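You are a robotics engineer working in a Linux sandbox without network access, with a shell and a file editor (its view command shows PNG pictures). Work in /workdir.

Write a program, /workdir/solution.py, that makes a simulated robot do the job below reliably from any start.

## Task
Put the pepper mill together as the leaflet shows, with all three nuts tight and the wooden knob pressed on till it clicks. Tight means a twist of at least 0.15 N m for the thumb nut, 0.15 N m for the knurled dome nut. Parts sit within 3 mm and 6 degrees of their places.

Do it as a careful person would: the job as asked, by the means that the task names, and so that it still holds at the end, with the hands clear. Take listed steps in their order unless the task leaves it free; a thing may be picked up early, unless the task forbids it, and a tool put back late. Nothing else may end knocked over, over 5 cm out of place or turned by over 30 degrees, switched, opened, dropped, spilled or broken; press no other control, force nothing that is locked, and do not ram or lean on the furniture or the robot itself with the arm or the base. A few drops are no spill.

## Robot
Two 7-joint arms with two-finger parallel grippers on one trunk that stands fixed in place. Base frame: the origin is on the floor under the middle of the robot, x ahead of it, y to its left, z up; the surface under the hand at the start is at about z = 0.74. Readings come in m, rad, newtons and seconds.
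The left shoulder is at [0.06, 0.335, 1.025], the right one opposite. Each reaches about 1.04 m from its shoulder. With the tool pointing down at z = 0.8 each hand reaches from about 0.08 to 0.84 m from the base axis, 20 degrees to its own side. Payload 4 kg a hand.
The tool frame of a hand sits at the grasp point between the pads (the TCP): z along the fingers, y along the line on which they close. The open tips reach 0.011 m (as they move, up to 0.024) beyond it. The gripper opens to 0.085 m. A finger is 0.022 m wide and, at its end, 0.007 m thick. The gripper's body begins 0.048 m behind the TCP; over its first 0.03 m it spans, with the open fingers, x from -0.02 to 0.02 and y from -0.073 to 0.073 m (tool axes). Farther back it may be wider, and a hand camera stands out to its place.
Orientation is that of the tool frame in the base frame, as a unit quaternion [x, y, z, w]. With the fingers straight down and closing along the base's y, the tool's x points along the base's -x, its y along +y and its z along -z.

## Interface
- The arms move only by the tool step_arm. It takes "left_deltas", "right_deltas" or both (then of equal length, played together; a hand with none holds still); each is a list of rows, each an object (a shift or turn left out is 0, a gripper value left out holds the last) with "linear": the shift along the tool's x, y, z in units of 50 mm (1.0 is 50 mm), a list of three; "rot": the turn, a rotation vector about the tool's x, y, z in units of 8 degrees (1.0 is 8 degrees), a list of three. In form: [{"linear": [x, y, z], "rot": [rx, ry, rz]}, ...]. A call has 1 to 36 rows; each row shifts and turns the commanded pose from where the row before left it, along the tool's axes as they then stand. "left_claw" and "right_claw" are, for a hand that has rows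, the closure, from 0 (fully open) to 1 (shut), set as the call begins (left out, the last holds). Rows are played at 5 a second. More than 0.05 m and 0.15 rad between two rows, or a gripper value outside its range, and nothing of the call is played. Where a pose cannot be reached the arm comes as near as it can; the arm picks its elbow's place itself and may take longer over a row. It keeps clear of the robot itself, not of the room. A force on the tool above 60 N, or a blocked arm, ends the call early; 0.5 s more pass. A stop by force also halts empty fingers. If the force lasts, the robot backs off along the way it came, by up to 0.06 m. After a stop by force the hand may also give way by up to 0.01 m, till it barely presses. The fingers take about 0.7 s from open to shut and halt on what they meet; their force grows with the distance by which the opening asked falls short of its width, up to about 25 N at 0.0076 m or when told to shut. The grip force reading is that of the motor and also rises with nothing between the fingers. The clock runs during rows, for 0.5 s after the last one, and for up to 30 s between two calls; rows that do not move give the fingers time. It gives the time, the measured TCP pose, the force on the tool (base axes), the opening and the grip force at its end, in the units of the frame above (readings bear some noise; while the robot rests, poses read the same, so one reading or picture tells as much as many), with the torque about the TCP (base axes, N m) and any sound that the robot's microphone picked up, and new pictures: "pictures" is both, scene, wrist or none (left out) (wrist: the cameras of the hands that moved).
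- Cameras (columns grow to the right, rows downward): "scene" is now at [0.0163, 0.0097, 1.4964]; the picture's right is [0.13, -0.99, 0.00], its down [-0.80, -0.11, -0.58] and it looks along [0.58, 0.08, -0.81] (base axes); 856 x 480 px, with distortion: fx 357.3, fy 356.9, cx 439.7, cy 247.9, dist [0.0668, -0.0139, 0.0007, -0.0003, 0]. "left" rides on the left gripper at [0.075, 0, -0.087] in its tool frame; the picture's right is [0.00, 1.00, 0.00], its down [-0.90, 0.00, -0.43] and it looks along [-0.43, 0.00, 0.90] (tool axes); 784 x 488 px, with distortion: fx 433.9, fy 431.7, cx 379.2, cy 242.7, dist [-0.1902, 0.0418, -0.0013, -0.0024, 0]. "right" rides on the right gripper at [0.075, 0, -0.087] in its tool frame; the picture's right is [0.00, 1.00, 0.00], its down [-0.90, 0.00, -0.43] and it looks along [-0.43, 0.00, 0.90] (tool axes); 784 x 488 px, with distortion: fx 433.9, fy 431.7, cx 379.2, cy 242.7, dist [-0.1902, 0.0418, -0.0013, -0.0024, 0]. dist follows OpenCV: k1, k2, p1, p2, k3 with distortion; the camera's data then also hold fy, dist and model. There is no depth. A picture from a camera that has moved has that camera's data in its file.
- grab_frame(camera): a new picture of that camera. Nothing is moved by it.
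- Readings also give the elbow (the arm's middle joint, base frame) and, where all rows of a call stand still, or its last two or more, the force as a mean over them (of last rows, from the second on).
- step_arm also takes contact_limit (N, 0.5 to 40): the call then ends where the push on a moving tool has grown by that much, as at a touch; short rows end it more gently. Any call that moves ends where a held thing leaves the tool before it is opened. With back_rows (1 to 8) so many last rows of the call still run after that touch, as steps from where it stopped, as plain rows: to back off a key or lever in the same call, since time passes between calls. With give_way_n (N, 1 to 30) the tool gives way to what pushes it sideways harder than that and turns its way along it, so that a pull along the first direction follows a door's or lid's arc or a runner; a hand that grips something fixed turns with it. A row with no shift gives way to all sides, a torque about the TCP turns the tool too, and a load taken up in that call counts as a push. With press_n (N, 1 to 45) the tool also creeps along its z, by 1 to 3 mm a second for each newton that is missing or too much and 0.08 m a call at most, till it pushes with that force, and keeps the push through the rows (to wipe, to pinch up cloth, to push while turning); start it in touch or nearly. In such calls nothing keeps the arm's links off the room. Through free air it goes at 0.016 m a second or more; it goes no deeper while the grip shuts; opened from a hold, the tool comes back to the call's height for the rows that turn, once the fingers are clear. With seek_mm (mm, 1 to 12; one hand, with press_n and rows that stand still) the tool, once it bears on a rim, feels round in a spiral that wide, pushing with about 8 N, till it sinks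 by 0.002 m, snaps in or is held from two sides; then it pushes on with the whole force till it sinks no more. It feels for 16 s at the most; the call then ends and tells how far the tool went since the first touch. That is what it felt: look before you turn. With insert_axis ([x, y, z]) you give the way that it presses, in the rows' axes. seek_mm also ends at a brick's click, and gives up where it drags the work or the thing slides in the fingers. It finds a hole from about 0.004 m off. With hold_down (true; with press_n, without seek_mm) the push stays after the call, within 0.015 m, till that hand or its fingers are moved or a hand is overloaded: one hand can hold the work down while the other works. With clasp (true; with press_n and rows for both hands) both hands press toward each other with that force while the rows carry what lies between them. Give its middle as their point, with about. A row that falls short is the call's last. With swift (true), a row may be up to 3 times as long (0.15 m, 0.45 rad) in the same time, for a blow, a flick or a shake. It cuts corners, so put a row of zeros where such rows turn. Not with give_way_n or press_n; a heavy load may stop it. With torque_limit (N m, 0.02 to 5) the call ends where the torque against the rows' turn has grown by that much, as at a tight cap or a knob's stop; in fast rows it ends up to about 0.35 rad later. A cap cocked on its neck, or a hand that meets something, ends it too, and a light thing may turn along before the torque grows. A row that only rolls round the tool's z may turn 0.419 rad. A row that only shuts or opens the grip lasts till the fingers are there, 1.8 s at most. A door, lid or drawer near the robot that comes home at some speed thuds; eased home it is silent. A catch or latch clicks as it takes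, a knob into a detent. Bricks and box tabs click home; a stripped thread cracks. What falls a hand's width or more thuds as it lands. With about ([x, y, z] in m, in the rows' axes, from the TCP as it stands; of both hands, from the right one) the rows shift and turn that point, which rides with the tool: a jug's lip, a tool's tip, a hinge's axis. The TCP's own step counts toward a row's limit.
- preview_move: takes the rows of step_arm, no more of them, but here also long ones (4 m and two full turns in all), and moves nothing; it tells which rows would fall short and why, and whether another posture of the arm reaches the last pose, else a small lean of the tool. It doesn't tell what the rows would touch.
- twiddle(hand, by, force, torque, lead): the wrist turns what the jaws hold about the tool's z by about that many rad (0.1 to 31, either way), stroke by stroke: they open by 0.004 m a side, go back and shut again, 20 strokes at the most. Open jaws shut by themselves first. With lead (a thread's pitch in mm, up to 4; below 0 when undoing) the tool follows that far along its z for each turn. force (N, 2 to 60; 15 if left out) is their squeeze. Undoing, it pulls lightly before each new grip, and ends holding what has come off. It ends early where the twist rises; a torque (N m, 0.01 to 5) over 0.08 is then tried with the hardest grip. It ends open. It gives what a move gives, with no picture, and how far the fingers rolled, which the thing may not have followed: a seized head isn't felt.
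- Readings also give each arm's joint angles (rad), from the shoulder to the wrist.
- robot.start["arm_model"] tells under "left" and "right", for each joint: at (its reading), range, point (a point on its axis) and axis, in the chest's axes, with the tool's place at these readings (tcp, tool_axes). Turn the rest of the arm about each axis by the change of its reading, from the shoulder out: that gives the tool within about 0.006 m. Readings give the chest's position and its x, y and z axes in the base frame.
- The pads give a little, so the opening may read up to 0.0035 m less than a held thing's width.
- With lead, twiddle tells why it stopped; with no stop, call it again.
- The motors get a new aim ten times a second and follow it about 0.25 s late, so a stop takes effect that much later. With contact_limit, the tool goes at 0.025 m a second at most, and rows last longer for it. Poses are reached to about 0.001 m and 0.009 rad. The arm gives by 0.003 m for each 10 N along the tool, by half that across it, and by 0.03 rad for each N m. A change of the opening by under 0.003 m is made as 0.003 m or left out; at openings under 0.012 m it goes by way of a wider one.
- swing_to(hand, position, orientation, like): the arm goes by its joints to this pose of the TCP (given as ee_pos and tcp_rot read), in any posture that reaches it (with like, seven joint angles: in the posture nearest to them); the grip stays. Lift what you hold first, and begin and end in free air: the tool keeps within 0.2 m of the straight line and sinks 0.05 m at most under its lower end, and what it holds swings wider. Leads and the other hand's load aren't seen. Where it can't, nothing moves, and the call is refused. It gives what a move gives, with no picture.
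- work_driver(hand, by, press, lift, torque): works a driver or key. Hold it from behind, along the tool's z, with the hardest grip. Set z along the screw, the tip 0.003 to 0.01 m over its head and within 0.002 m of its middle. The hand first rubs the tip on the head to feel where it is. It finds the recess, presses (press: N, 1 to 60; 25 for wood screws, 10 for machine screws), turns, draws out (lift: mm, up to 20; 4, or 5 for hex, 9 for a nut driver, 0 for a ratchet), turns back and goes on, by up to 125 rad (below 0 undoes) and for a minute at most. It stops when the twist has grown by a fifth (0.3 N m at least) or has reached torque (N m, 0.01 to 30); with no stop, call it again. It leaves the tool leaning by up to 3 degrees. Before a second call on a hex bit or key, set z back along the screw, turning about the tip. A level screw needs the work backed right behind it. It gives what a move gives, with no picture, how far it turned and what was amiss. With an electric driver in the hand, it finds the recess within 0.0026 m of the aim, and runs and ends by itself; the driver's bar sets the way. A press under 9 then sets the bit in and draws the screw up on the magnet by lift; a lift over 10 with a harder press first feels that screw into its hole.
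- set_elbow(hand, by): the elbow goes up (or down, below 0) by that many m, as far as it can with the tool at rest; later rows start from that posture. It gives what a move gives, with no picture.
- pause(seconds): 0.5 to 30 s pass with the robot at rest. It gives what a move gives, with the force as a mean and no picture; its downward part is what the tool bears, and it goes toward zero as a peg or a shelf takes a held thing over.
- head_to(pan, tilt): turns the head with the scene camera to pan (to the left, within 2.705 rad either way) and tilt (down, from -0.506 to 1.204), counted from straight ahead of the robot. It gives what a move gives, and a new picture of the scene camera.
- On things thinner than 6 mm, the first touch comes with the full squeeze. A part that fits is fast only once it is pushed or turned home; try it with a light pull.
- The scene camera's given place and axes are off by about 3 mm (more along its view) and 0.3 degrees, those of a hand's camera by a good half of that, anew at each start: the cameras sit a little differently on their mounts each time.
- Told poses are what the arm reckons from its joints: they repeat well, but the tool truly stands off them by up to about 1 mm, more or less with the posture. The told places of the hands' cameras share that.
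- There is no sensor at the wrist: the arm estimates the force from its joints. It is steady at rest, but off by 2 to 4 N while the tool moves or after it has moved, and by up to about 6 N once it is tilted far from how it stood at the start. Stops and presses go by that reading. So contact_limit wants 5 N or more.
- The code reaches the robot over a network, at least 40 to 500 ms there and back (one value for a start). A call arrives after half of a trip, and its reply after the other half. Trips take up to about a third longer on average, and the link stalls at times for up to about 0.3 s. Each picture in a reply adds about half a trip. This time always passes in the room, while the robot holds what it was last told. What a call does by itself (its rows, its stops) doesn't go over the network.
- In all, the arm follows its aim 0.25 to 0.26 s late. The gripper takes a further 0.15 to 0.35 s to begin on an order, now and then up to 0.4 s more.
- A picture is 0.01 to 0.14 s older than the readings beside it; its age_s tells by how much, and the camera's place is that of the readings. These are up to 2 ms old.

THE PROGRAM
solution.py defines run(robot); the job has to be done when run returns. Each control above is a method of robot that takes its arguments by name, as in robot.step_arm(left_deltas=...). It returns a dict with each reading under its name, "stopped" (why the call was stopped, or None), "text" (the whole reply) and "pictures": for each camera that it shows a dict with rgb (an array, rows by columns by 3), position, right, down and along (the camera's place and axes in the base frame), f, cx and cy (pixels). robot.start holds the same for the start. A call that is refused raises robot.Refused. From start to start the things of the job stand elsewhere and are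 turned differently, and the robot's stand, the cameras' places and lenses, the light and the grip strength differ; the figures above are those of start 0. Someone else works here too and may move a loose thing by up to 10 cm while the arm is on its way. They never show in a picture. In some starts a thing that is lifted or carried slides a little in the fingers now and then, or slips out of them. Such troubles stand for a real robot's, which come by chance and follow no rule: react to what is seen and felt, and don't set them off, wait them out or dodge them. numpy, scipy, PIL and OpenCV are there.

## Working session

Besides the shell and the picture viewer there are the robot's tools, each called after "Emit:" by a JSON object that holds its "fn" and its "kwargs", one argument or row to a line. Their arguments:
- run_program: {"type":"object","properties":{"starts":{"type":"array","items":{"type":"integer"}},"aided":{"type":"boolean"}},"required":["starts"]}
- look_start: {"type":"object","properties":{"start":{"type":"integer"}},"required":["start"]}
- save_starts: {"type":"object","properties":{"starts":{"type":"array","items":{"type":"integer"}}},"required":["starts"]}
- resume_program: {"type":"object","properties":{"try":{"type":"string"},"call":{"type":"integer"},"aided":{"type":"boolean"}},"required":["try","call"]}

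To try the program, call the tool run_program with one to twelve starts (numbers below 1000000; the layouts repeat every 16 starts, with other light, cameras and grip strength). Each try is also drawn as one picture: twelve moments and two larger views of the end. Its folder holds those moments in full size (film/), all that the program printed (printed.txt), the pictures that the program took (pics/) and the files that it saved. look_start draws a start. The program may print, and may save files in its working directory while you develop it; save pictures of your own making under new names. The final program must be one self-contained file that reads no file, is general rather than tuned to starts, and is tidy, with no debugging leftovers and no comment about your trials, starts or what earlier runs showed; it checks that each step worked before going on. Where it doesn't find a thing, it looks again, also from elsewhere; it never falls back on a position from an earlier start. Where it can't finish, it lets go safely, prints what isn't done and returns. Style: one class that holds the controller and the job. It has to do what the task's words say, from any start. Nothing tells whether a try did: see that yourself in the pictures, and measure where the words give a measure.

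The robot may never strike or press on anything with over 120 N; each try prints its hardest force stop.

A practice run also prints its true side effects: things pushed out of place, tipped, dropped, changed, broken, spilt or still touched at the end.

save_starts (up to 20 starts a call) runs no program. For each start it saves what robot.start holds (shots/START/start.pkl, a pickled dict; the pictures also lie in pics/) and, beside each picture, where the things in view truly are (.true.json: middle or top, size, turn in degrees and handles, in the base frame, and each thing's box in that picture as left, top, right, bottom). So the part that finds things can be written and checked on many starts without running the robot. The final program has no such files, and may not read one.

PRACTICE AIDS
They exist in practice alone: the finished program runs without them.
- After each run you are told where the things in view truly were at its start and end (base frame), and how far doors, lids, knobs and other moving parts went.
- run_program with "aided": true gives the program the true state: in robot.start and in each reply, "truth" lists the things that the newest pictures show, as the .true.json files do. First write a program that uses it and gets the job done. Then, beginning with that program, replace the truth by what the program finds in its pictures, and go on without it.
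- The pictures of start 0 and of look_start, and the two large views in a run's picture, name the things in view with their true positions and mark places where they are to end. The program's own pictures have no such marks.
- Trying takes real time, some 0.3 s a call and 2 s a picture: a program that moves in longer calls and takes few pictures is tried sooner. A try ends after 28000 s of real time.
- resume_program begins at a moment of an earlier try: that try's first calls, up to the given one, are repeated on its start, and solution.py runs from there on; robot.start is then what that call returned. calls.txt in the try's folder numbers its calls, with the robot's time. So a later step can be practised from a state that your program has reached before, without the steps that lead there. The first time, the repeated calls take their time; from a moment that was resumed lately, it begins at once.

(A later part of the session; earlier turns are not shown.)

```bash
cd /workdir; ls; ls src dev; wc -l src/*; ls runs | tail -20; ls runs/012_start0 | head -30; wc -l runs/012_start*/log.txt
```

```text
dev
pics
runs
shots
solution.py
src
start0
dev:
base.py
build.sh
bundle.py
collect.py
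crops.py
explore.py
fake.py
fit0.py
fit1.py
gv.py
lib.py
meas.py
mont.py
pad0.py
pad1.py
py
rec.py
rg.py
sets.py
sub.py
t1.py
t2.py
t_search.py
trace.py
truth.py
tune.py

src:
a_geometry.py
b_parts.py
c_vision.py
d_search.py
e_plan.py
k_control.py
l_find.py
m_job.py
z_run.py
   258 src/a_geometry.py
   211 src/b_parts.py
   209 src/c_vision.py
   294 src/d_search.py
   180 src/e_plan.py
   214 src/k_control.py
   276 src/l_find.py
   406 src/m_job.py
     2 src/z_run.py
  2050 total
008_start0
009_start17
009_start19
009_start2
009_start20
009_start21
009_start22
009_start24
009_start26
009_start28
009_start29
009_start31
009_start7
011_start0
012_start0
012_start1
012_start12
012_start14
012_start5
012_start8
calls.txt
ck_000.pkl
ck_064.pkl
ck_094.pkl
ck_130.pkl
ck_170.pkl
ck_200.pkl
ck_236.pkl
ck_282.pkl
ck_328.pkl
ck_367.pkl
ck_408.pkl
ck_455.pkl
ck_527.pkl
ck_568.pkl
ck_595.pkl
ck_622.pkl
ck_650.pkl
ck_677.pkl
ck_704.pkl
film
film.png
g035.pkl
g038.pkl
g043.pkl
g048.pkl
g052.pkl
g057.pkl
g063.pkl
g080.pkl
   952 runs/012_start0/log.txt
   249 runs/012_start1/log.txt
   529 runs/012_start12/log.txt
   303 runs/012_start14/log.txt
   498 runs/012_start5/log.txt
   430 runs/012_start8/log.txt
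  2961 total
```

```bash
cd /workdir; cat src/m_job.py
```

```text
    # ------------------------------------------------------------ fitting the parts

    def watch(self, hand, target, beside):
        """Brings the hand's camera to see a point of the mill, clear of the other hand at the poses beside."""
        other, target = OTHER[hand], carry(self.case, target)
        body = gripper_points(round(self.gap(other) + SPARE))[:, :3]
        ground = self.ground(extra=[carry(T, body) for T in beside])
        screens = [*self.screens(), (gripper(self.gap(other)), beside[0])]
        if self.held:
            screens.append((SHAPES[self.held.part.kind], beside[0] @ self.held.T))
        options = np.array(list(product((240, 280, 330), range(-75, 76, 15), (48, 62, 72))))
        poses = np.array([eye_pose(target, distance, yaw - 90 * SIDE[hand], tilt) for distance, yaw, tilt in options])
        eyes = [carry(T, CAMERA) for T in poses]
        probes, sight = target + grid((8, 8, 4), 4), carry(beside[0], CAMERA) - target
        costs = self.effort(hand, poses) + abs(options - (240, 0, 62)) @ (1 / 100, 1 / 200, 1 / 40)
        costs += 100 * (intrusion(ground, gripper_points(OPEN), poses)[:, -1] > 0)
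        costs += [5 * hidden(screens, probes, eye) + max(0, 50 - angle(eye - target, sight)) / 15 for eye in eyes]
        self.say("watch", hand, options[costs.argmin()], costs.min())  #D
        self.travel({hand: poses[costs.argmin()]}, {hand: OPEN}, exact=False)

    def gauge(self, hand, name):
        """Measures with both cameras where the case stands and how the step's part sits, held or fitted.

        Returns the part's pose in the case's frame.
        """
        views = [self.look(each, self.screens(mill=False)) for each in (hand, OTHER[hand])]
        case, tool, held = levelled(self.case, TABLE), self.tool(hand), self.held
        guides = ("crank", "shaft") if held and SHAFT_TIP in STEPS[name].ledges else ("crank",)
        names = [other for other in self.fitted if other in guides or other == name]
        if "shaft" in guides:
            self.fitted["shaft"] = in_bearing(self.fitted["shaft"])
        things = [(mill_shape(tuple(other for other in self.fitted if other not in names)), case, np.eye(4), "case")]
        for other in names:
            freedom = other if other in FREEDOMS else "resting"
            things.append((SHAPES[STEPS[other].kind], case @ self.fitted[other], np.eye(4), freedom))
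        if held:
            self.check_grip()
            T = squeezed(held.part.kind, held.T)
            things.append((SHAPES[held.part.kind], tool @ T, inverse(T) @ shift(z=18), "held"))
        poses, supports = gauged(views, things)
        self.trace_gauge(name, views, things, poses, supports, names)  #D
        if supports[0] < 0.2:
            raise RuntimeError("the case is no longer where it was")
        if supports[-1 if held else 1 + names.index(name)] < 0.12:
            raise RuntimeError(f"the {name} is not where it should be")
        self.case = poses[0]
        self.fitted.update({other: inverse(self.case) @ T for other, T in zip(names, poses[1:])})
        if held:
            held.T = inverse(tool) @ poses[-1]
            return self.carried()
        return self.fitted[name]

    def carried(self):
        """The held part's pose in the case's frame."""
        return inverse(self.case) @ self.tool(self.held.hand) @ self.held.T @ inverse(self.held.spin)

    def carrying(self, T):
        """The tool's pose that has the held part at the pose T in the case's frame."""
        return self.case @ T @ self.held.spin @ inverse(self.held.T)

    def track(self, name, z, ledge=None):
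        """The part's pose in the case's frame at the height z on its way over a ledge."""
        seat = STEPS[name].seat
        if name == "knob":
            crank = self.fitted["crank"]
            return crank @ shift(CRANK_ARM, 0, z - STEPS["crank"].seat[2, 3])
        if ledge not in ON_SHAFT:
            return placed(seat, (*seat[:2, 3], z))
        shaft = self.fitted["shaft"]
        yaw = wrapped(bearing(shaft[:3, 0]), 90) if name == "crank" else 0
        return shift(*carry(shaft, Z * (ledge - shaft[2, 3]))[:2], z) @ turn(Z * yaw)

    def entry(self, name):
        """The pose in the case's frame from which the part is brought to its seat."""
        if name == "drawer":
            return DRAWER_OUT
        top = PIN_TOP if "crank" in self.fitted else SHAFT_TIP if "shaft" in self.fitted else POST_TOP
        return placed(STEPS[name].seat, (*STEPS[name].seat[:2, 3], top + 14))

    def sits(self, name, T):
        """Whether the pose in the case's frame is on the part's track, and far enough along it."""
        step = STEPS[name]
        if name == "drawer":
            return abs(T[0, 3]) < 5 and T[1, 3] > DRAWER_HALF_IN[1, 3] - 12 and abs(T[2, 3] - step.seat[2, 3]) < 7
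        aside = norm(T[:2, 3] - self.track(name, T[2, 3])[:2, 3])
        return aside < 4.5 and step.seat[2, 3] - 6 < T[2, 3] < step.deep and angle(T[:3, 2], Z) < 14

    def fetch(self, name):
        """Takes the step's part in a grip that suits its seat, by way of the table where there is none."""
        kind = STEPS[name].kind
        ends = (DRAWER_OUT, DRAWER_HALF_IN) if name == "drawer" else (STEPS[name].seat, self.entry(name))
        for _ in range(3):
            part, views = self.find(kind)
            if self.sits(name, inverse(self.case) @ part.T):
                self.forget(part)
                self.fitted[name] = inverse(self.case) @ part.T
                return
            goal, other_end = self.case @ ends
            choice = self.plan(part, spun(kind, goal), (other_end - goal)[:3, 3])
            if choice:
                self.take(part, views, choice)
                self.held.spin = inverse(goal) @ choice.goal
                return
            self.relay(part, views)
        raise RuntimeError(f"no grip on the {name} suits its seat")

    def clear_lane(self):
        """Moves aside the parts that lie in the drawer's way."""
        def in_the_way(part):
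            return in_lane(self.case, carry(part.T, SHAPES[part.kind].skin[:, 0]), 12).any()

        for part in [part for part in self.loose if part.kind != "drawer" and in_the_way(part)]:
            views = self.inspect(part)
            if views and in_the_way(part):
                self.relay(part, views)

    def slide_in(self):
        """Slides the held drawer half way into the case."""
        hand = self.held.hand
        self.steer(hand, self.carrying(moved(DRAWER_OUT, 3 * Z)))
        self.gauge(hand, "drawer")
        for y in (-160, DRAWER_HALF_IN[1, 3]):
            here = placed(DRAWER_OUT, (0, self.carried()[1, 3], DRAWER_OUT[2, 3]))
            for forward in (1, 3):
                self.steer(hand, self.carrying(moved(here, forward * Y)))
            self.steer(hand, self.carrying(placed(here, (0, y, here[2, 3]))), limit=7)
            if self.gauge(hand, "drawer")[1, 3] < y - 4:
                raise RuntimeError("the drawer did not go in")

    def pass_ledge(self, name, ledge):
        """Lowers the held part past a ledge; where it catches, it is lifted and tried a little aside."""
        hand, step = self.held.hand, STEPS[name]
        probes = PROBES[:8] + TWISTS if (name, ledge) == ("crank", SQUARE_TOP) else PROBES
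        for tries, (x, y, yaw) in enumerate(probes):
            def lower(z, pace, aside=shift(x, y) @ turn(Z * yaw)):
                return self.steer(hand, self.carrying(self.track(name, z, ledge) @ aside), pace)

            if tries or ledge not in (SQUARE_TOP, SQUARE_FOOT):
                lower(ledge + 6.5, 5)
                if tries < 2 or tries % 3 == 0:
                    self.gauge(hand, name)
                lower(ledge + 4.5, 3)
            lower(ledge + 2.2, 3)
            lower(ledge - 5.5, 1.2)
            self.check_grip()
            z = self.carried()[2, 3]
            self.say("ledge", name, ledge, "try", tries, self.carried()[:3, 3], self.track(name, z, ledge)[:2, 3])  #D
            if z < ledge - 2.3:
                if yaw:
                    self.fitted["shaft"] = self.fitted["shaft"] @ turn(Z * yaw)
                return
            if z > ledge + 6 and tries:
                break
        raise RuntimeError(f"the {step.kind} caught on its way down")

    def lower(self, name):
        """Lowers the held part until it bears on its seat, or on the thread or pin above that."""
        hand, step = self.held.hand, STEPS[name]
        for ledge in step.ledges:
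            self.pass_ledge(name, ledge)
        for _ in range(3):
            for z, pace in ((step.seat[2, 3] + 4, 3), (step.seat[2, 3] - 3, 1.2)):
                if self.carried()[2, 3] > z + 1:
                    here = self.carried()
                    self.steer(hand, self.carrying(placed(here, (*here[:2, 3], z))), pace)
            T = self.gauge(hand, name)
            if self.sits(name, T):
                return
        raise RuntimeError(f"the {name} did not come down to its seat")

    def swing_crank(self, hand, yaw):
        """Turns the crank, by what the hand holds of it, from this yaw to the case's right."""
        if abs(yaw) > 0.7:
            arc = np.linspace(0, -yaw, 2 + int(abs(yaw) / 3))[1:]
            self.play({hand: [about(self.case, turn(Z * a)) @ self.aim[hand] for a in arc]}, contact_limit=10)
            self.fitted.update({name: turn(Z * -yaw) @ T for name, T in self.fitted.items() if name in MOVING})

    def press(self, hand):
        """Presses down, harder each time, until the knob clicks."""
        for force in (12, 20, 28, 36):
            reply = self.go(hand, moved(self.aim[hand], -Z * (8 + force / 2)), pace=0.8, contact_limit=force)
            self.clicked = "click" in str(reply.get("heard", ""))
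            self.say("press", force, carry(inverse(self.case), self.tool(hand)[:3, 3]), reply.get("heard"))  #D
            if self.clicked:
                break

    def fit(self, name):
        """Brings the held part to its seat, lets go of it and checks that it stays there."""
        hand, step, part = self.held.hand, STEPS[name], self.held.part
        entry = self.entry(name)
        self.bring(hand, self.carrying(moved(entry, 30 * Z * (name == "drawer"))))
        if name == "drawer":
            target, stations = (0, -68, 28), (DRAWER_OUT, DRAWER_HALF_IN)
        else:
            target = (*step.seat[:2, 3], step.ledges[0] + 4)
            stations = (placed(entry, (*target[:2], target[2] + 4)), entry, step.seat)
        self.watch(OTHER[hand], target, [self.carrying(T) for T in stations])
        self.gauge(hand, name)
        try:
            if name == "drawer":
                self.slide_in()
            else:
                self.lower(name)
        except RuntimeError:
            back = (entry - self.carried())[:3, 3] * (Y if name == "drawer" else Z)
            self.go(hand, moved(self.aim[hand], self.case[:3, :3] @ back), pace=6)
            raise
        if name == "crank":
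            self.swing_crank(hand, bearing(self.carried()[:3, 0]))
        if name == "knob":
            self.swing_crank(hand, bearing(self.carried()[:3, 3]))
            self.press(hand)
        self.fitted[name] = self.carried()
        self.release()
        try:
            if not self.sits(name, self.gauge(hand, name)):
                raise RuntimeError(f"the {name} did not stay on its seat")
        except RuntimeError:
            part.T = self.case @ self.fitted.pop(name)
            self.loose.append(part)
            raise

    # ------------------------------------------------------------ pushing home and tightening

    def upright_over(self, point, hands=HANDS, yaws=range(0, 360, 15)):
        """The hand and the turn (in the case's frame) with which an upright tool stands best at a point of the mill."""
        turns = np.array([pointing_down(yaw) for yaw in yaws])
        poses = self.case @ pose(point) @ turns
        costs = np.array([self.effort(hand, poses) + self.handiness(hand, poses)
                          + abs(poses[0, 1, 3] - self.shoulder[hand][1]) / 1000 for hand in hands])
        row, column = np.unravel_index(costs.argmin(), costs.shape)
        return hands[row], turns[column]

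    def push_drawer(self, name):
        """Pushes the drawer home by its knob, with the side of the shut fingers."""
        home = STEPS[name].seat[1, 3]
        hand, R = self.upright_over((0, home - 60, 60), yaws=(90, 270))

        def before(y, rise=0):
            return self.case @ placed(R, (0, y - 30.5, 35 + rise))

        self.bring(hand, before(self.fitted[name][1, 3] - 10, 45), 0)
        self.watch(OTHER[hand], (0, -68, 28), [before(-115), before(home)])
        further = 0
        for _ in range(4):
            y = self.gauge(hand, name)[1, 3]
            if y > home - 2:
                self.go(hand, before(y - 12, 60))
                return
            further += home - y if y > home - 10 else 0
            self.steer(hand, before(y - 10))
            self.steer(hand, before(home - 8), limit=8)
            self.steer(hand, before(home + min(further, 5)), 2, 8)
            self.fitted[name] = placed(STEPS[name].seat, (0, carry(inverse(self.case), self.tool(hand)[:3, 3])[1] + 30.5, 8))
            self.go(hand, before(self.fitted[name][1, 3] - 14, 5))
        raise RuntimeError("the drawer did not go home")

    def hold_crank(self, hand, name):
        """Takes the crank by its pin and holds it level, so that the shaft cannot turn."""
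        def pin(crank):
            return carry(self.case @ crank, (CRANK_ARM, 0, 22.5))

        def grip(R):
            return placed(R, pin(self.fitted["crank"]) - (tip_reach(6) - 6) * R[:3, 2])

        options = np.array(list(product(range(135, 226, 15), (55, 65, 75))))
        poses = np.array([grip(self.case @ pointing_down(*option)) for option in options])
        costs = self.effort(hand, poses) + crowding(self.ground(), gripper_points(26), poses)
        R = poses[(costs + abs(options - (180, 65)) @ (1 / 100, 1 / 50)).argmin()]
        self.travel({hand: grip(R) @ shift(z=-45)}, {hand: 26})
        self.gauge(OTHER[hand], name)
        for back in (15, 0):
            self.steer(hand, grip(R) @ shift(z=-back), limit=8)
        self.set_fingers(hand, 0)
        self.say("pin", self.gap(hand), pin(STEPS["crank"].seat) - pin(self.fitted["crank"]))  #D
        if not self.holds(hand, 6):
            raise RuntimeError("the fingers did not get the crank's pin")
        self.steer(hand, moved(self.tool(hand), pin(STEPS["crank"].seat) - pin(self.fitted["crank"])), 2)
        self.fitted["crank"] = STEPS["crank"].seat

    def tighten(self, name):
        """Screws a nut down until a second try meets the torque at once, and checks that it is down."""
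        step, dome = STEPS[name], name == "dome nut"
        width = GRIPS[step.kind][0]

        def grip(T, rise=0):
            return self.case @ placed(R, T[:3, 3] + Z * (3 + tip_reach(width) + rise))

        hand, R = self.upright_over(step.seat[:3, 3] + 45 * Z, HANDS[:1] if dome else HANDS)
        self.bring(hand, grip(self.fitted[name], 24), width + SPARE)
        if dome:
            self.hold_crank(OTHER[hand], name)
        else:
            beside = [grip(self.fitted[name], 24) @ turn(Z * a) for a in range(0, 360, 30)]
            self.watch(OTHER[hand], step.seat[:3, 3] + 16 * Z, beside + [moved(T, -30 * Z) for T in beside])
        T = self.gauge(hand, name)
        centre = pose(carry(T, 7 * Z) - 7 * Z)
        for rise in (12, 5, 0):
            self.steer(hand, grip(centre, rise), 4, 8)
        for _ in range(8):
            reply = self.note(self.robot.twiddle(hand=hand, by=31, force=15, torque=0.25, lead=1.0))
            self.aim[hand] = self.tool(hand)
            tight = "torque asked" in (reply["stopped"] or "") and abs(reply.get("fingers rolled", 0)) < 0.5
            if tight or "hold nothing" in reply["text"]:
                break
            low = grip(step.seat)[2, 3] - self.aim[hand][2, 3]
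            if low > 0:
                self.go(hand, moved(self.aim[hand], low * Z))
        self.fitted[name] = step.seat
        self.let_go(hand, width, 28)
        T = self.gauge(hand, name)
        if dome:
            self.set_fingers(OTHER[hand], 26)
            self.go(OTHER[hand], self.aim[OTHER[hand]] @ shift(z=-45))
        if not tight or T[2, 3] > step.seat[2, 3] + 2.2:
            raise RuntimeError(f"the {name} is not tight")

    def press_knob(self, name):
        """Presses on the knob's top with the shut fingers, unless it has clicked home already."""
        if self.clicked:
            return
        hand, R = self.upright_over(STEPS[name].seat[:3, 3] + 60 * Z)

        def over(rise):
            return self.case @ placed(R, carry(self.fitted[name], 34 * Z) + Z * (tip_reach(0) + rise))

        self.bring(hand, over(18), 0)
        self.watch(OTHER[hand], STEPS[name].seat[:3, 3] + 20 * Z, [over(18), over(-10)])
        self.gauge(hand, name)
        for rise in (8, 2):
            self.steer(hand, over(rise))
        self.press(hand)
        self.go(hand, over(25))
        T = inverse(self.fitted["crank"]) @ self.gauge(hand, name)
        if not self.clicked and T[2, 3] > 9:
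            raise RuntimeError("the knob did not click")

    # ------------------------------------------------------------ the job

    def assemble(self, name):
        """Does one step of the leaflet, going on from wherever an earlier attempt has left it."""
        if self.case is None:
            self.survey()
        if name not in self.fitted and not self.held:
            if name == "drawer":
                self.clear_lane()
            self.fetch(name)
        if self.held:
            self.fit(name)
        finish = {"drawer": self.push_drawer, "nut": self.tighten, "dome": self.tighten, "knob": self.press_knob}
        if STEPS[name].kind in finish:
            finish[STEPS[name].kind](name)
        if name not in MOVING:
            self.fitted[name] = STEPS[name].seat

    def clear_hands(self, keep):
        """Takes both hands away from the work; a held part is put back unless it is to be kept."""
        self.note(self.robot.pause(seconds=1))
        held = self.held
        if held and not self.holds(held.hand, GRIPS[held.part.kind][0]):
            held.part.T = resting(held.part.kind, self.tool(held.hand) @ held.T, TABLE)
            self.loose.append(held.part)
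            self.held = None
        for hand in self.free_hands():
            if not self.is_at(hand, PARKED[hand]):
                if self.gap(hand) > 2 and self.state[hand + "_gripper_force"] > 5:
                    self.set_fingers(hand, self.gap(hand) + SPARE)
                self.steer(hand, moved(self.aim[hand], 40 * way_out(self.aim[hand])), limit=15)
        self.park(*HANDS)
        if self.held and not keep:
            self.set_down(held.part.T)
            self.park(*HANDS)

    def persist(self, name):
        """Tries a step until it works or the attempts are used up; returns what went wrong last, or None."""
        trouble = None
        for attempt in range(ATTEMPTS):
            try:
                if attempt:
                    if self.held:
                        self.held.setbacks += 1
                    self.clear_hands(keep=self.held and self.held.setbacks < 3)
                    if self.case is not None:
                        self.find_case()
                self.assemble(name)
                return None
            except (RuntimeError, self.robot.Refused) as error:
                trouble = error
                self.trace_trouble(name, error)  #D
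        return trouble

    def build(self):
        for index, name in enumerate(STEPS):
            if name in self.finished: continue  #D
            self.checkpoint(name)  #D
            trouble = self.persist(name)
            if trouble:
                print(f"Not done: {', '.join(list(STEPS)[index:])} ({trouble}).")
                break
            self.finished.append(name)  #D
        try:
            self.clear_hands(keep=False)
        except (RuntimeError, self.robot.Refused) as error:
            print(f"The hands could not be taken clear ({error}).")
```

```bash
cd /workdir; cat src/k_control.py src/l_find.py
```

```text
# ---------------------------------------------------------------- the controller and the job

OPEN = 85.0
PARKED = {hand: placed(pointing_down(-70 * SIDE[hand]), (350, 500 * SIDE[hand], 1040)) for hand in HANDS}
FIELD = (620, 50), (360, 580)
RIVALS = {"nut": "bush", "bush": "nut"}
ATTEMPTS = 6


def best(entries):
    """Of (merit, ...) tuples, the one with the highest merit."""
    return max(entries, key=lambda entry: entry[0])


class MillBuilder:
    """Drives both arms and puts the pepper mill together. A step that fails raises RuntimeError."""

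    def __init__(self, robot):
        self.robot = robot
        self.state = dict(robot.start)
        self.aim = {hand: self.tool(hand) for hand in HANDS}
        chest = np.array(robot.start["chest position"]) * 1000
        self.shoulder = {hand: chest + np.array(robot.start["arm_model"][hand]["point"][1]) * 1000 for hand in HANDS}
        self.mount = {hand: np.eye(4) for hand in HANDS}  # how each camera truly sits
        self.tint = {}  # the table's hue in each camera
        self.surveys = 0
        self.case = None
        self.fixtures = []  # (kind, pose) of what stays on the table
        self.clutter = np.zeros((0, 3))
        self.loose = []  # the parts that lie about, each with its kind and pose
        self.refuted = []  # sightings that a close look did not bear out
        self.held = None
        self.fitted = {}  # for each step's part, its pose in the case's frame
        self.clicked = False

    # ------------------------------------------------------------ readings

    def note(self, reply):
        self.state.update(reply)
        return reply

    def tool(self, hand):
        return pose(np.array(self.state[hand + "_ee_pos"]) * 1000,
                    Rotation.from_quat(self.state[hand + "_tcp_rot"]).as_matrix())

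    def gap(self, hand):
        return self.state[hand + "_finger_gap"] * 1000

    def holds(self, hand, width):
        return max(1.2, width - 4.5) < self.gap(hand) < width + 3.5

    def free_hands(self):
        return [hand for hand in HANDS if not self.held or self.held.hand != hand]

    def look(self, hand, screens=()):
        """A new view from the hand's camera, in which the grippers and the screens hide things."""
        view = make_view(self.note(self.robot.grab_frame(camera=hand))["pictures"][hand], self.mount[hand])
        view.screens = [*((gripper(self.gap(each)), self.tool(each)) for each in HANDS), *screens]
        view.tool = self.tool(hand)
        view.n = self.robot.n  #D
        if hand in self.tint:
            balance(view, self.tint[hand])
        return view

    def calibrate(self, hand, views):
        """Finds how the hand's camera truly sits, from the finger pads in its pictures, and its tint."""
        pads, told = pad_edges(self.gap(hand)), inverse(views[0].tool) @ views[0].told
        own = [SimpleNamespace(**{**vars(view), "T": told, "screens": []}) for view in views]
        sideways = grid((5, 5, 0), 0.2) @ told[:3, :3].T
        trials = [(sweep(own, pads, pose(depth * told[:3, 2]), sideways, 1, most=200), depth)
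                  for depth in np.arange(-4, 4.1, 0.8)]
        _, scores, depth = best((scores.max(), scores, depth) for scores, depth in trials)
        tool = refine(own, pads, pose(depth * told[:3, 2] + sideways[scores.argmax()]),
                      (2, 2, 2, 0.15, 0.15, 0.15), (2, 1.5, 1.5))
        self.mount[hand] = inverse(told) @ inverse(tool) @ told
        tones = np.concatenate([table_tones(view) for view in views])
        self.tint[hand] = np.median(tones[tones[:, 1] > np.percentile(tones[:, 1], 45)], 0)[:2]
        self.say("calibrate", hand, support(own, pads, tool), self.mount[hand][:3, 3], self.tint[hand])  #D
        for view in views:
            view.T = view.told @ self.mount[hand]
            balance(view, self.tint[hand])

    # ------------------------------------------------------------ what stands where

    def mill(self):
        """The case and what is fitted to it, as (kind, pose) pairs."""
        if self.case is None:
            return []
        return [("case", self.case), *((STEPS[name].kind, self.case @ T) for name, T in self.fitted.items())]

    def screens(self, mill=True):
        """The tall things, as (shape, pose) pairs."""
        tall = [(kind, T) for kind, T in self.fixtures if kind in ("leaflet", "holder")]
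        return [(SHAPES[kind], T) for kind, T in tall + (self.mill() if mill else [])]

    def ground(self, without=None, extra=()):
        """The terrain of all known things but one, and of the extra sets of points."""
        things = [*self.fixtures, *self.mill(), *((part.kind, part.T) for part in self.loose if part is not without)]
        return terrain(np.concatenate([self.clutter, *extra, *(carry(T, SHAPES[kind].skin[:, 0]) for kind, T in things)]))

    def vacant(self, kind, T, parts):
        """Whether a thing of this kind can lie at T, given the parts that are known."""
        taken = [(other, P) for other, P in self.fixtures if other not in ("leaflet", "board")]
        taken += [("case", self.case), *((part.kind, part.T) for part in parts)]
        return not any(overlap(kind, T, *other) for other in taken)

    # ------------------------------------------------------------ moving

    def effort(self, hand, poses):
        """A cost for each pose: nothing where it is easy for the arm, and large where it is out of reach."""
        stretch, bend, roll = posture(hand, self.shoulder[hand], poses)
        strain = np.max([0 * bend, (stretch - 670) / 52, (330 - stretch) / 60, (bend - 100) / 13, (35 - bend) / 20,
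                         (abs(roll - 180) - 135) / 29], 0)
        return 2 * strain ** 2 + 100 * (strain > 0.92)

    def path(self, hand, goals, pace=48.0, turn_pace=8.5):
        """Poses a row apart through the goals; the hand rolls the way its wrist allows."""
        T, poses = self.aim[hand], []
        roll = 180 - np.degrees(self.state[hand + "_joint angles"][6])
        for goal in goals:
            (lean0, yaw0), (lean1, yaw1) = lean_and_yaw(T), lean_and_yaw(goal)
            short, ways = wrapped(yaw1 - yaw0), []
            far = abs(short) > 12 or norm(goal[:2, 3] - T[:2, 3]) > 100 or norm(lean1 - lean0) > 20
            for spin in (short, short - np.copysign(360, short))[:1 + far]:
                count = 1 + int(max(norm(goal[:3, 3] - T[:3, 3]) / pace, (abs(spin) + norm(lean1 - lean0)) / turn_pace))
                way = [placed(turn(lean0 + t * (lean1 - lean0)) @ pointing_down(yaw0 + t * spin),
                              T[:3, 3] + t * (goal[:3, 3] - T[:3, 3])) for t in np.arange(1, count + 1) / count]
                end = np.unwrap([roll, *posture(hand, self.shoulder[hand], way)[2]], period=360)[-1]
                ways.append((-abs(end - 180), end, way))
            _, roll, way = best(ways)
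            poses += way
            T = goal
        return poses

    def play(self, paths, openings=None, **options):
        """Runs the hands along their paths; returns the last reply."""
        length = max(map(len, paths.values()))
        for first in range(0, length, 36):
            orders, aims = {}, dict(self.aim)
            for hand, poses in paths.items():
                rows = orders[hand + "_deltas"] = []
                for i in range(first, min(length, first + 36)):
                    goal = poses[i] if i < len(poses) else aims[hand]
                    delta, aims[hand] = inverse(aims[hand]) @ goal, goal
                    rows.append({"linear": (delta[:3, 3] / 50).tolist(), "rot": (turn_vector(delta) / 8).tolist()})
                if openings and hand in openings:
                    orders[hand + "_claw"] = float(np.clip(1 - openings[hand] / OPEN, 0, 1))
            reply = self.note(self.robot.step_arm(**orders, **options))
            for hand in paths:
                self.aim[hand] = aims[hand] if not reply["stopped"] and self.is_at(hand, aims[hand]) else self.tool(hand)
            if reply["stopped"]:
                break
        return reply

    def is_at(self, hand, T, slack=1.0):
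        miss = inverse(T) @ self.tool(hand)
        return norm(miss[:3, 3]) < 5 * slack and norm(turn_vector(miss)) < 2.5 * slack

    def go(self, hand, *goals, pace=15.0, **options):
        return self.play({hand: self.path(hand, goals, pace)}, **options)

    def set_fingers(self, hand, opening):
        self.play({hand: [self.aim[hand]]}, {hand: opening})

    def steer(self, hand, goal, pace=5.0, limit=6.0):
        """Feels its way to the goal, aiming off by what the arm now misses its aim by."""
        aim, tool = self.aim[hand], self.tool(hand)
        goal = placed(aim @ inverse(tool) @ goal, goal[:3, 3] + np.clip(aim[:3, 3] - tool[:3, 3], -2, 2))
        return self.play({hand: self.path(hand, [goal], pace, 2.0)}, contact_limit=limit)

    def route(self, hand, goal, opening, ground):
        """A path that rises, crosses over all things at the least height, and comes down on the goal."""
        start, body = self.aim[hand], gripper_points(round(opening))
        if hand not in self.free_hands():
            load = carry(self.held.T, SHAPES[self.held.part.kind].skin[::9, 0])
            body = np.r_[body, np.c_[load, np.full(len(load), 4.0)]]
        for level in np.arange(min(start[2, 3], goal[2, 3]), goal[2, 3] + 250, 20):
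            up, over = (placed(T, (*T[:2, 3], max(T[2, 3], level))) for T in (start, goal))
            across = self.path(hand, [up, over])[len(self.path(hand, [up])) - 1:]
            if intrusion(ground, body, across)[:, -1].max() < -16:
                break
        return self.path(hand, [up, up, over, over, goal])

    def travel(self, goals, openings=None, exact=True):
        """Takes the hands through free air to their goals."""
        ground = self.ground()
        widths = {hand: self.gap(hand) for hand in HANDS} | (openings or {})
        for _ in range(2):
            goals = {hand: goal for hand, goal in goals.items()
                     if not self.is_at(hand, goal) or abs(widths[hand] - self.gap(hand)) > 4}
            if not goals:
                return
            reply = self.play({hand: self.route(hand, goal, widths[hand], ground) for hand, goal in goals.items()},
                              openings)
            if reply["stopped"]:
                raise RuntimeError(reply["stopped"])
            if not exact:
                return
        if not all(self.is_at(hand, goal, 2.0) for hand, goal in goals.items()):
            raise RuntimeError("an arm fell short of its goal")

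    def park(self, *hands):
        self.travel({hand: PARKED[hand] for hand in hands}, exact=False)

    def bring(self, hand, goal, opening=None):
        """Takes one hand to its goal, with the other out of its way."""
        self.park(OTHER[hand])
        self.travel({hand: goal}, None if opening is None else {hand: opening})

    def let_go(self, hand, width, distance=40):
        """Opens the fingers round what they hold and draws them off it."""
        self.set_fingers(hand, width + SPARE)
        self.go(hand, moved(self.aim[hand], distance * way_out(self.aim[hand])), pace=10)

    # ------------------------------------------------------------ finding the parts

    def overview(self):
        """Views of the whole table from both hands; each time from a little elsewhere."""
        sway = 45 * heading(135 * self.surveys) * bool(self.surveys)
        self.surveys += 1
        views = {hand: [] for hand in HANDS}
        for x, tilt, order in ((400, 10, HANDS), (600, 18, HANDS[::-1]), (780, 32, HANDS)):
            for inner in order:
                targets = {hand: sway + (x, 45 + SIDE[hand] * (140 if hand == inner else 380), TABLE) for hand in HANDS}
                goals = {hand: eye_pose(target, 370, bearing(target - self.shoulder[hand]) + 35 * SIDE[hand], tilt)
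                         for hand, target in targets.items()}
                self.travel(goals, {hand: OPEN for hand in self.free_hands()}, exact=False)
                for hand in HANDS:
                    views[hand].append(self.look(hand))
        for hand in HANDS:
            if hand not in self.tint:
                self.calibrate(hand, views[hand])
        return views["left"] + views["right"]

    def chart(self, field):
        """Finds the leaflet, the two boards and what is fixed on them."""
        boards = [levelled(T, TABLE) for _, T in search(field, "board", 2, 1)]
        corners = [(k, T) for k, board in enumerate(boards) for T in spun("board", board)]
        _, shaft, k, board = best((*upright_shaft(field.views, T @ HOLDER_PLACE), k, T) for k, T in corners)
        bridge = search(field, "bridge", 2, 2)[0][1][:3, 3]
        ribbed = min(spun("board", boards[1 - k]), key=lambda T: norm(carry(T, 90 * Y) - bridge))
        self.fixtures = [("leaflet", search(field, "leaflet", 1, 2)[0][1]), ("board", board), ("board", ribbed),
                         ("holder", levelled(shaft, BOARD)), ("peg", board @ PEG_PLACE),
                         *(("rib", ribbed @ place) for place in RIB_PLACES)]

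    def survey(self):
        """Looks over the whole table for the case and for all parts that are still loose."""
        views = self.overview()
        field = evidence(views, *FIELD)
        score, case = search(field, "case", 2, 2)[0]
        self.say("survey case", score, case[:3, 3], bearing(case[:3, 0]))  #D
        if score < 0.2:
            raise RuntimeError("the case was not found")
        self.case = levelled(case, TABLE)
        if not self.fixtures:
            self.chart(field)
        for view in views:
            view.screens += self.screens()
        field = evidence(views, *FIELD)
        wanted = [step.kind for name, step in STEPS.items() if name not in self.fitted]
        if self.held:
            wanted.remove(self.held.part.kind)
        sightings = [(score, kind, T) for kind in dict.fromkeys(wanted)
                     for score, T in search(field, kind, 3 + 2 * (kind in ("nut", "bush", "dome", "cone")), 3)]
        if "shaft" in wanted:
            score, T = upright_shaft(views, dict(self.fixtures)["holder"])
            sightings.append((1.5 * score, "shaft", T))
        self.loose = []
        for score, kind, T in sorted(sightings, key=lambda sighting: -sighting[0]):
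            refuted = any(part.kind == kind and overlap(kind, T, kind, part.T) for part in self.refuted)
            if kind in wanted and score > 0.1 and self.vacant(kind, T, self.loose):
                if not refuted or self.surveys % 3 == 0:
                    wanted.remove(kind)
                    self.loose.append(SimpleNamespace(kind=kind, T=T))
                    self.say("survey", kind, score, self.where(kind, T))  #D
        self.clutter = clutter(field, [*self.mill(), *((part.kind, part.T) for part in self.loose)])

    def study(self, target, distance, screens):
        """Two views of the target from different sides, by whichever free hand sees it best."""
        ground, probes, choices = self.ground(), target + grid((14, 14, 0), 14), []
        options = np.array(list(product((0, 50, 110), range(0, 360, 20), (12, 28, 42))))
        poses = np.array([eye_pose(target, distance + farther, yaw, tilt) for farther, yaw, tilt in options])
        eyes = np.array([carry(T, CAMERA) for T in poses])
        costs = options[:, 0] / 60 + abs(options[:, 2] - 28) / 40
        costs += 100 * (intrusion(ground, gripper_points(OPEN), poses)[:, -1] > -10)
        costs += [6 * hidden(screens, probes, eye) for eye in eyes]
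        sights = unit(eyes - target)
        alike = np.maximum(0, 38 - np.degrees(np.arccos(np.clip(sights @ sights.T, -1, 1)))) / 6
        for hand in self.free_hands():
            single = costs + self.effort(hand, poses) + abs(target[1] - self.shoulder[hand][1]) / 1000
            rolls = posture(hand, self.shoulder[hand], poses)[2]
            start = abs(rolls - 180 + np.degrees(self.state[hand + "_joint angles"][6]))
            pairs = single[:, None] + single + alike + (start[:, None] + abs(rolls[:, None] - rolls)) / 400
            choices.append((-pairs.min(), hand, np.unravel_index(pairs.argmin(), pairs.shape)))
        _, hand, pair = best(choices)
        self.park(OTHER[hand])
        views = []
        for k in pair:
            self.travel({hand: poses[k]}, {hand: OPEN}, exact=False)
            views.append(self.look(hand, screens))
        return views

    def match(self, views, part):
        """The part's pose in close views, where it was or within reach of there; None if it is not seen."""
        kind, others = part.kind, [other for other in self.loose if other is not part]
        field = evidence(views, carry(part.T, SHAPES[kind].middle), (130, 130))
        score, T = settled(views, kind, part.T)
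        sightings = [(score * (1.5 if kind == "shaft" else 1.1), T)]
        sightings += [(score, T) for score, T in search(field, kind, 3, 3) if self.vacant(kind, T, others)]
        self.say("match", kind, *(f"{score:.2f} {self.where(kind, T)} |" for score, T in sightings[:3]))  #D
        for score, T in sorted(sightings, key=lambda sighting: -sighting[0]):
            rival = settled(views, RIVALS[kind], T)[0] if kind in RIVALS else 0
            self.say("rival", rival) if rival else None  #D
            if score > max(0.25, rival):
                return T
        return None

    def inspect(self, part):
        """Looks at the part closely, following it if it has been moved; returns the views if it is found."""
        s, farther = SHAPES[part.kind], 0
        for _ in range(4):
            middle = carry(part.T, s.middle)
            views = self.study(middle, 170 + 0.55 * np.ptp(s.skin[:, 0], axis=0).max() + farther, self.screens())
            T = self.match(views, part)
            if T is None and farther:
                break
            if T is not None:
                part.T = T
                if not farther and norm(carry(T, s.middle) - middle) < 35:
                    self.recheck(views, [other for other in self.loose if other is not part], middle)
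                    return views
            farther = 130 if T is None else 0
        return None

    def recheck(self, views, parts, centre):
        """Improves the poses of those parts that lie near the centre of close views."""
        for part in parts:
            if norm(carry(part.T, SHAPES[part.kind].middle) - centre) < 110 and part.kind != "shaft":
                score, T = settled(views, part.kind, part.T)
                if score > 0.4:
                    part.T = T

    def find(self, kind):
        """A loose part of this kind, and close views of it."""
        for looked in range(3):
            if looked:
                self.survey()
            for part in [part for part in self.loose if part.kind == kind]:
                views = self.inspect(part)
                if views:
                    return part, views
                self.refuted.append(part)
                self.forget(part)
        raise RuntimeError(f"the {kind} was not found")

    def forget(self, part):
        self.loose = [other for other in self.loose if other is not part]

    def find_case(self):
        middle = carry(self.case, 70 * Z)
        views = self.study(middle, 330, self.screens(mill=False))
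        field = evidence(views, middle, (130, 130))
        score, T = best([settled(views, "case", self.case), *search(field, "case", 1, 2)])
        self.say("find case", score, T[:3, 3] - self.case[:3, 3])  #D
        if score > 0.2:
            self.case = levelled(T, TABLE)
        else:
            self.survey()

    # ------------------------------------------------------------ picking up and setting down

    def handiness(self, hand, poses):
        """A cost for tool poses at the mill: the other hand's camera should see in between the fingers."""
        return 0.6 * (poses[:, :3, 1] @ self.case[:3, 0]) ** 2 + 0.12 * (1 - SIDE[hand] * poses[:, 1, 0])

    def plan(self, part, goals, stroke):
        """The easiest way to take the part to one of the goals and to move it by the stroke from there."""
        kind, ground, body = part.kind, self.ground(part), fingers(part.kind)
        starts = spun(kind, part.T)
        if kind in REVERSIBLE:
            starts = np.r_[starts, spun(kind, flipped(kind, part.T))]

        def costs(poses, offset):
            both = np.array([poses, poses])
            both[1, :, :3, 3] += offset
            lean = np.degrees(np.arccos(np.clip(-poses[:, 2, 2], -1, 1)))
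            cost = np.array([self.effort(hand, both).max(0) for hand in HANDS]) + (lean / 55) ** 2 + 100 * (lean > 95)
            possible = cost.min(0) < 40
            if possible.any():
                cost[:, possible] += crowding(ground, body, poses[possible])
            return cost

        choice = SimpleNamespace(cost=20.0, hand=None)
        for cost, grip, squared in grips(kind):
            if cost >= choice.cost:
                break
            here = costs(starts @ grip, 40 * Z)
            if cost + here.min() >= choice.cost:
                continue
            there = costs(goals @ squared, stroke) + [self.handiness(hand, goals @ squared) for hand in HANDS]
            for hand, first, second in zip(HANDS, here, there):
                total = cost + first.min() + second.min() + abs(part.T[1, 3] - self.shoulder[hand][1]) / 1500
                if total < choice.cost:
                    choice = SimpleNamespace(cost=total, hand=hand, grip=grip,
                                             start=starts[first.argmin()], goal=goals[second.argmin()])
        self.say("plan", kind, choice.hand, choice.cost, *([self.told(choice.start @ choice.grip), "grip", choice.grip[:3, 3], "goal", self.told(choice.goal @ choice.grip)] if choice.hand else []))  #D
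        return choice if choice.hand else None

    def sight(self, part, views):
        """Improves the part's pose with one more view, which has to show it."""
        s = SHAPES[part.kind]
        spin = 2 if part.kind in PERIOD else 0.01
        before = part.T  #D
        part.T = refine(views, s, part.T, (2, 2, 1.5, 1, 1, spin), (6, 4, 2.5, 1.5))
        self.say("sight", part.kind, part.T[:3, 3] - before[:3, 3], *(support([view], s, part.T) for view in views))  #D
        if support(views[-1:], s, part.T) < 0.15:
            raise RuntimeError(f"the {part.kind} is no longer where it was")

    def take(self, part, views, choice):
        """Picks the part up as planned."""
        hand, width, part.T = choice.hand, GRIPS[part.kind][0], choice.start

        def above(rise):
            return moved(part.T @ choice.grip, rise * way_out(part.T @ choice.grip))

        self.bring(hand, above(55), width + SPARE)
        views = [*views, self.look(hand, self.screens())]
        self.sight(part, views)
        for rise in (14, 0):
            stopped = self.steer(hand, above(rise), limit=8)["stopped"]
            if stopped and not self.is_at(hand, above(rise), 0.6):
                self.steer(hand, above(rise), limit=8)
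                if not self.is_at(hand, above(rise), 0.6):
                    raise RuntimeError(f"the fingers met something on their way to the {part.kind}")
        self.sight(part, [views[-1], self.look(hand, self.screens())])
        T = squeezed(part.kind, inverse(self.tool(hand)) @ part.T)
        self.set_fingers(hand, 0)
        self.say("gripped", part.kind, self.gap(hand), T[:3, 3], inverse(choice.grip)[:3, 3])  #D
        if not self.holds(hand, width):
            self.let_go(hand, max(width, self.gap(hand)))
            raise RuntimeError(f"the fingers did not get the {part.kind}")
        self.forget(part)
        self.held = SimpleNamespace(hand=hand, part=part, T=T, spin=np.eye(4), setbacks=0)
        self.go(hand, moved(self.aim[hand], 40 * Z), pace=10)
        self.check_grip()

    def check_grip(self):
        if not self.holds(self.held.hand, GRIPS[self.held.part.kind][0]):
            raise RuntimeError(f"the {self.held.part.kind} slipped out of the fingers")

    def set_down(self, T):
        """Sets the held part down on the table at T."""
        hand, part = self.held.hand, self.held.part
        goal = T @ inverse(self.held.T)
        self.bring(hand, moved(goal, 45 * Z))
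        for rise, pace in ((34, 5), (6, 4), (-3, 1.5)):
            self.steer(hand, moved(goal, rise * Z), pace)
        self.release()
        self.loose.append(part)

    def release(self):
        """Lets go of the held part where it is now."""
        held, self.held = self.held, None
        held.part.T = self.tool(held.hand) @ held.T
        self.let_go(held.hand, GRIPS[held.part.kind][0])

    def free_spots(self, part):
        """The nearest few places on the bare table, out of the drawer's way, with room for part and fingers."""
        need = np.ptp(SHAPES[part.kind].skin[:, 0], axis=0).max() / 2 + 35
        room = TILE * cv2.distanceTransform(np.uint8(self.ground(part)[..., 0] <= TABLE), cv2.DIST_L2, 3)
        spots = grid((160, 400, 0), 40) + (480, 40, TABLE)
        spots = spots[(room[tiles(spots)] > need) & ~in_lane(self.case, spots, need)]
        remoteness = np.linalg.norm(spots - part.T[:3, 3], axis=1) + abs(spots[:, 0] - 480)
        return spots[np.argsort(remoteness)[:4]]

    def relay(self, part, views):
        """Moves the part to a free spot: upright if a grip allows that, else on its side."""
        kind, spots = part.kind, self.free_spots(part)
        if not len(spots):
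            raise RuntimeError(f"there is no room to set the {kind} down")
        for tilt in PUT_DOWN.get(kind, (0,)):
            lying = resting(kind, turn(Y * tilt) @ pose(-SHAPES[kind].middle), 0)
            goals = np.array([pose(spot) @ turn(Z * yaw) @ lying for spot in spots for yaw in range(0, 360, 30)])
            choice = self.plan(part, goals, 45 * Z)
            if choice:
                self.take(part, views, choice)
                self.set_down(choice.goal)
                return
        raise RuntimeError(f"no grip on the {kind} is within reach")
```

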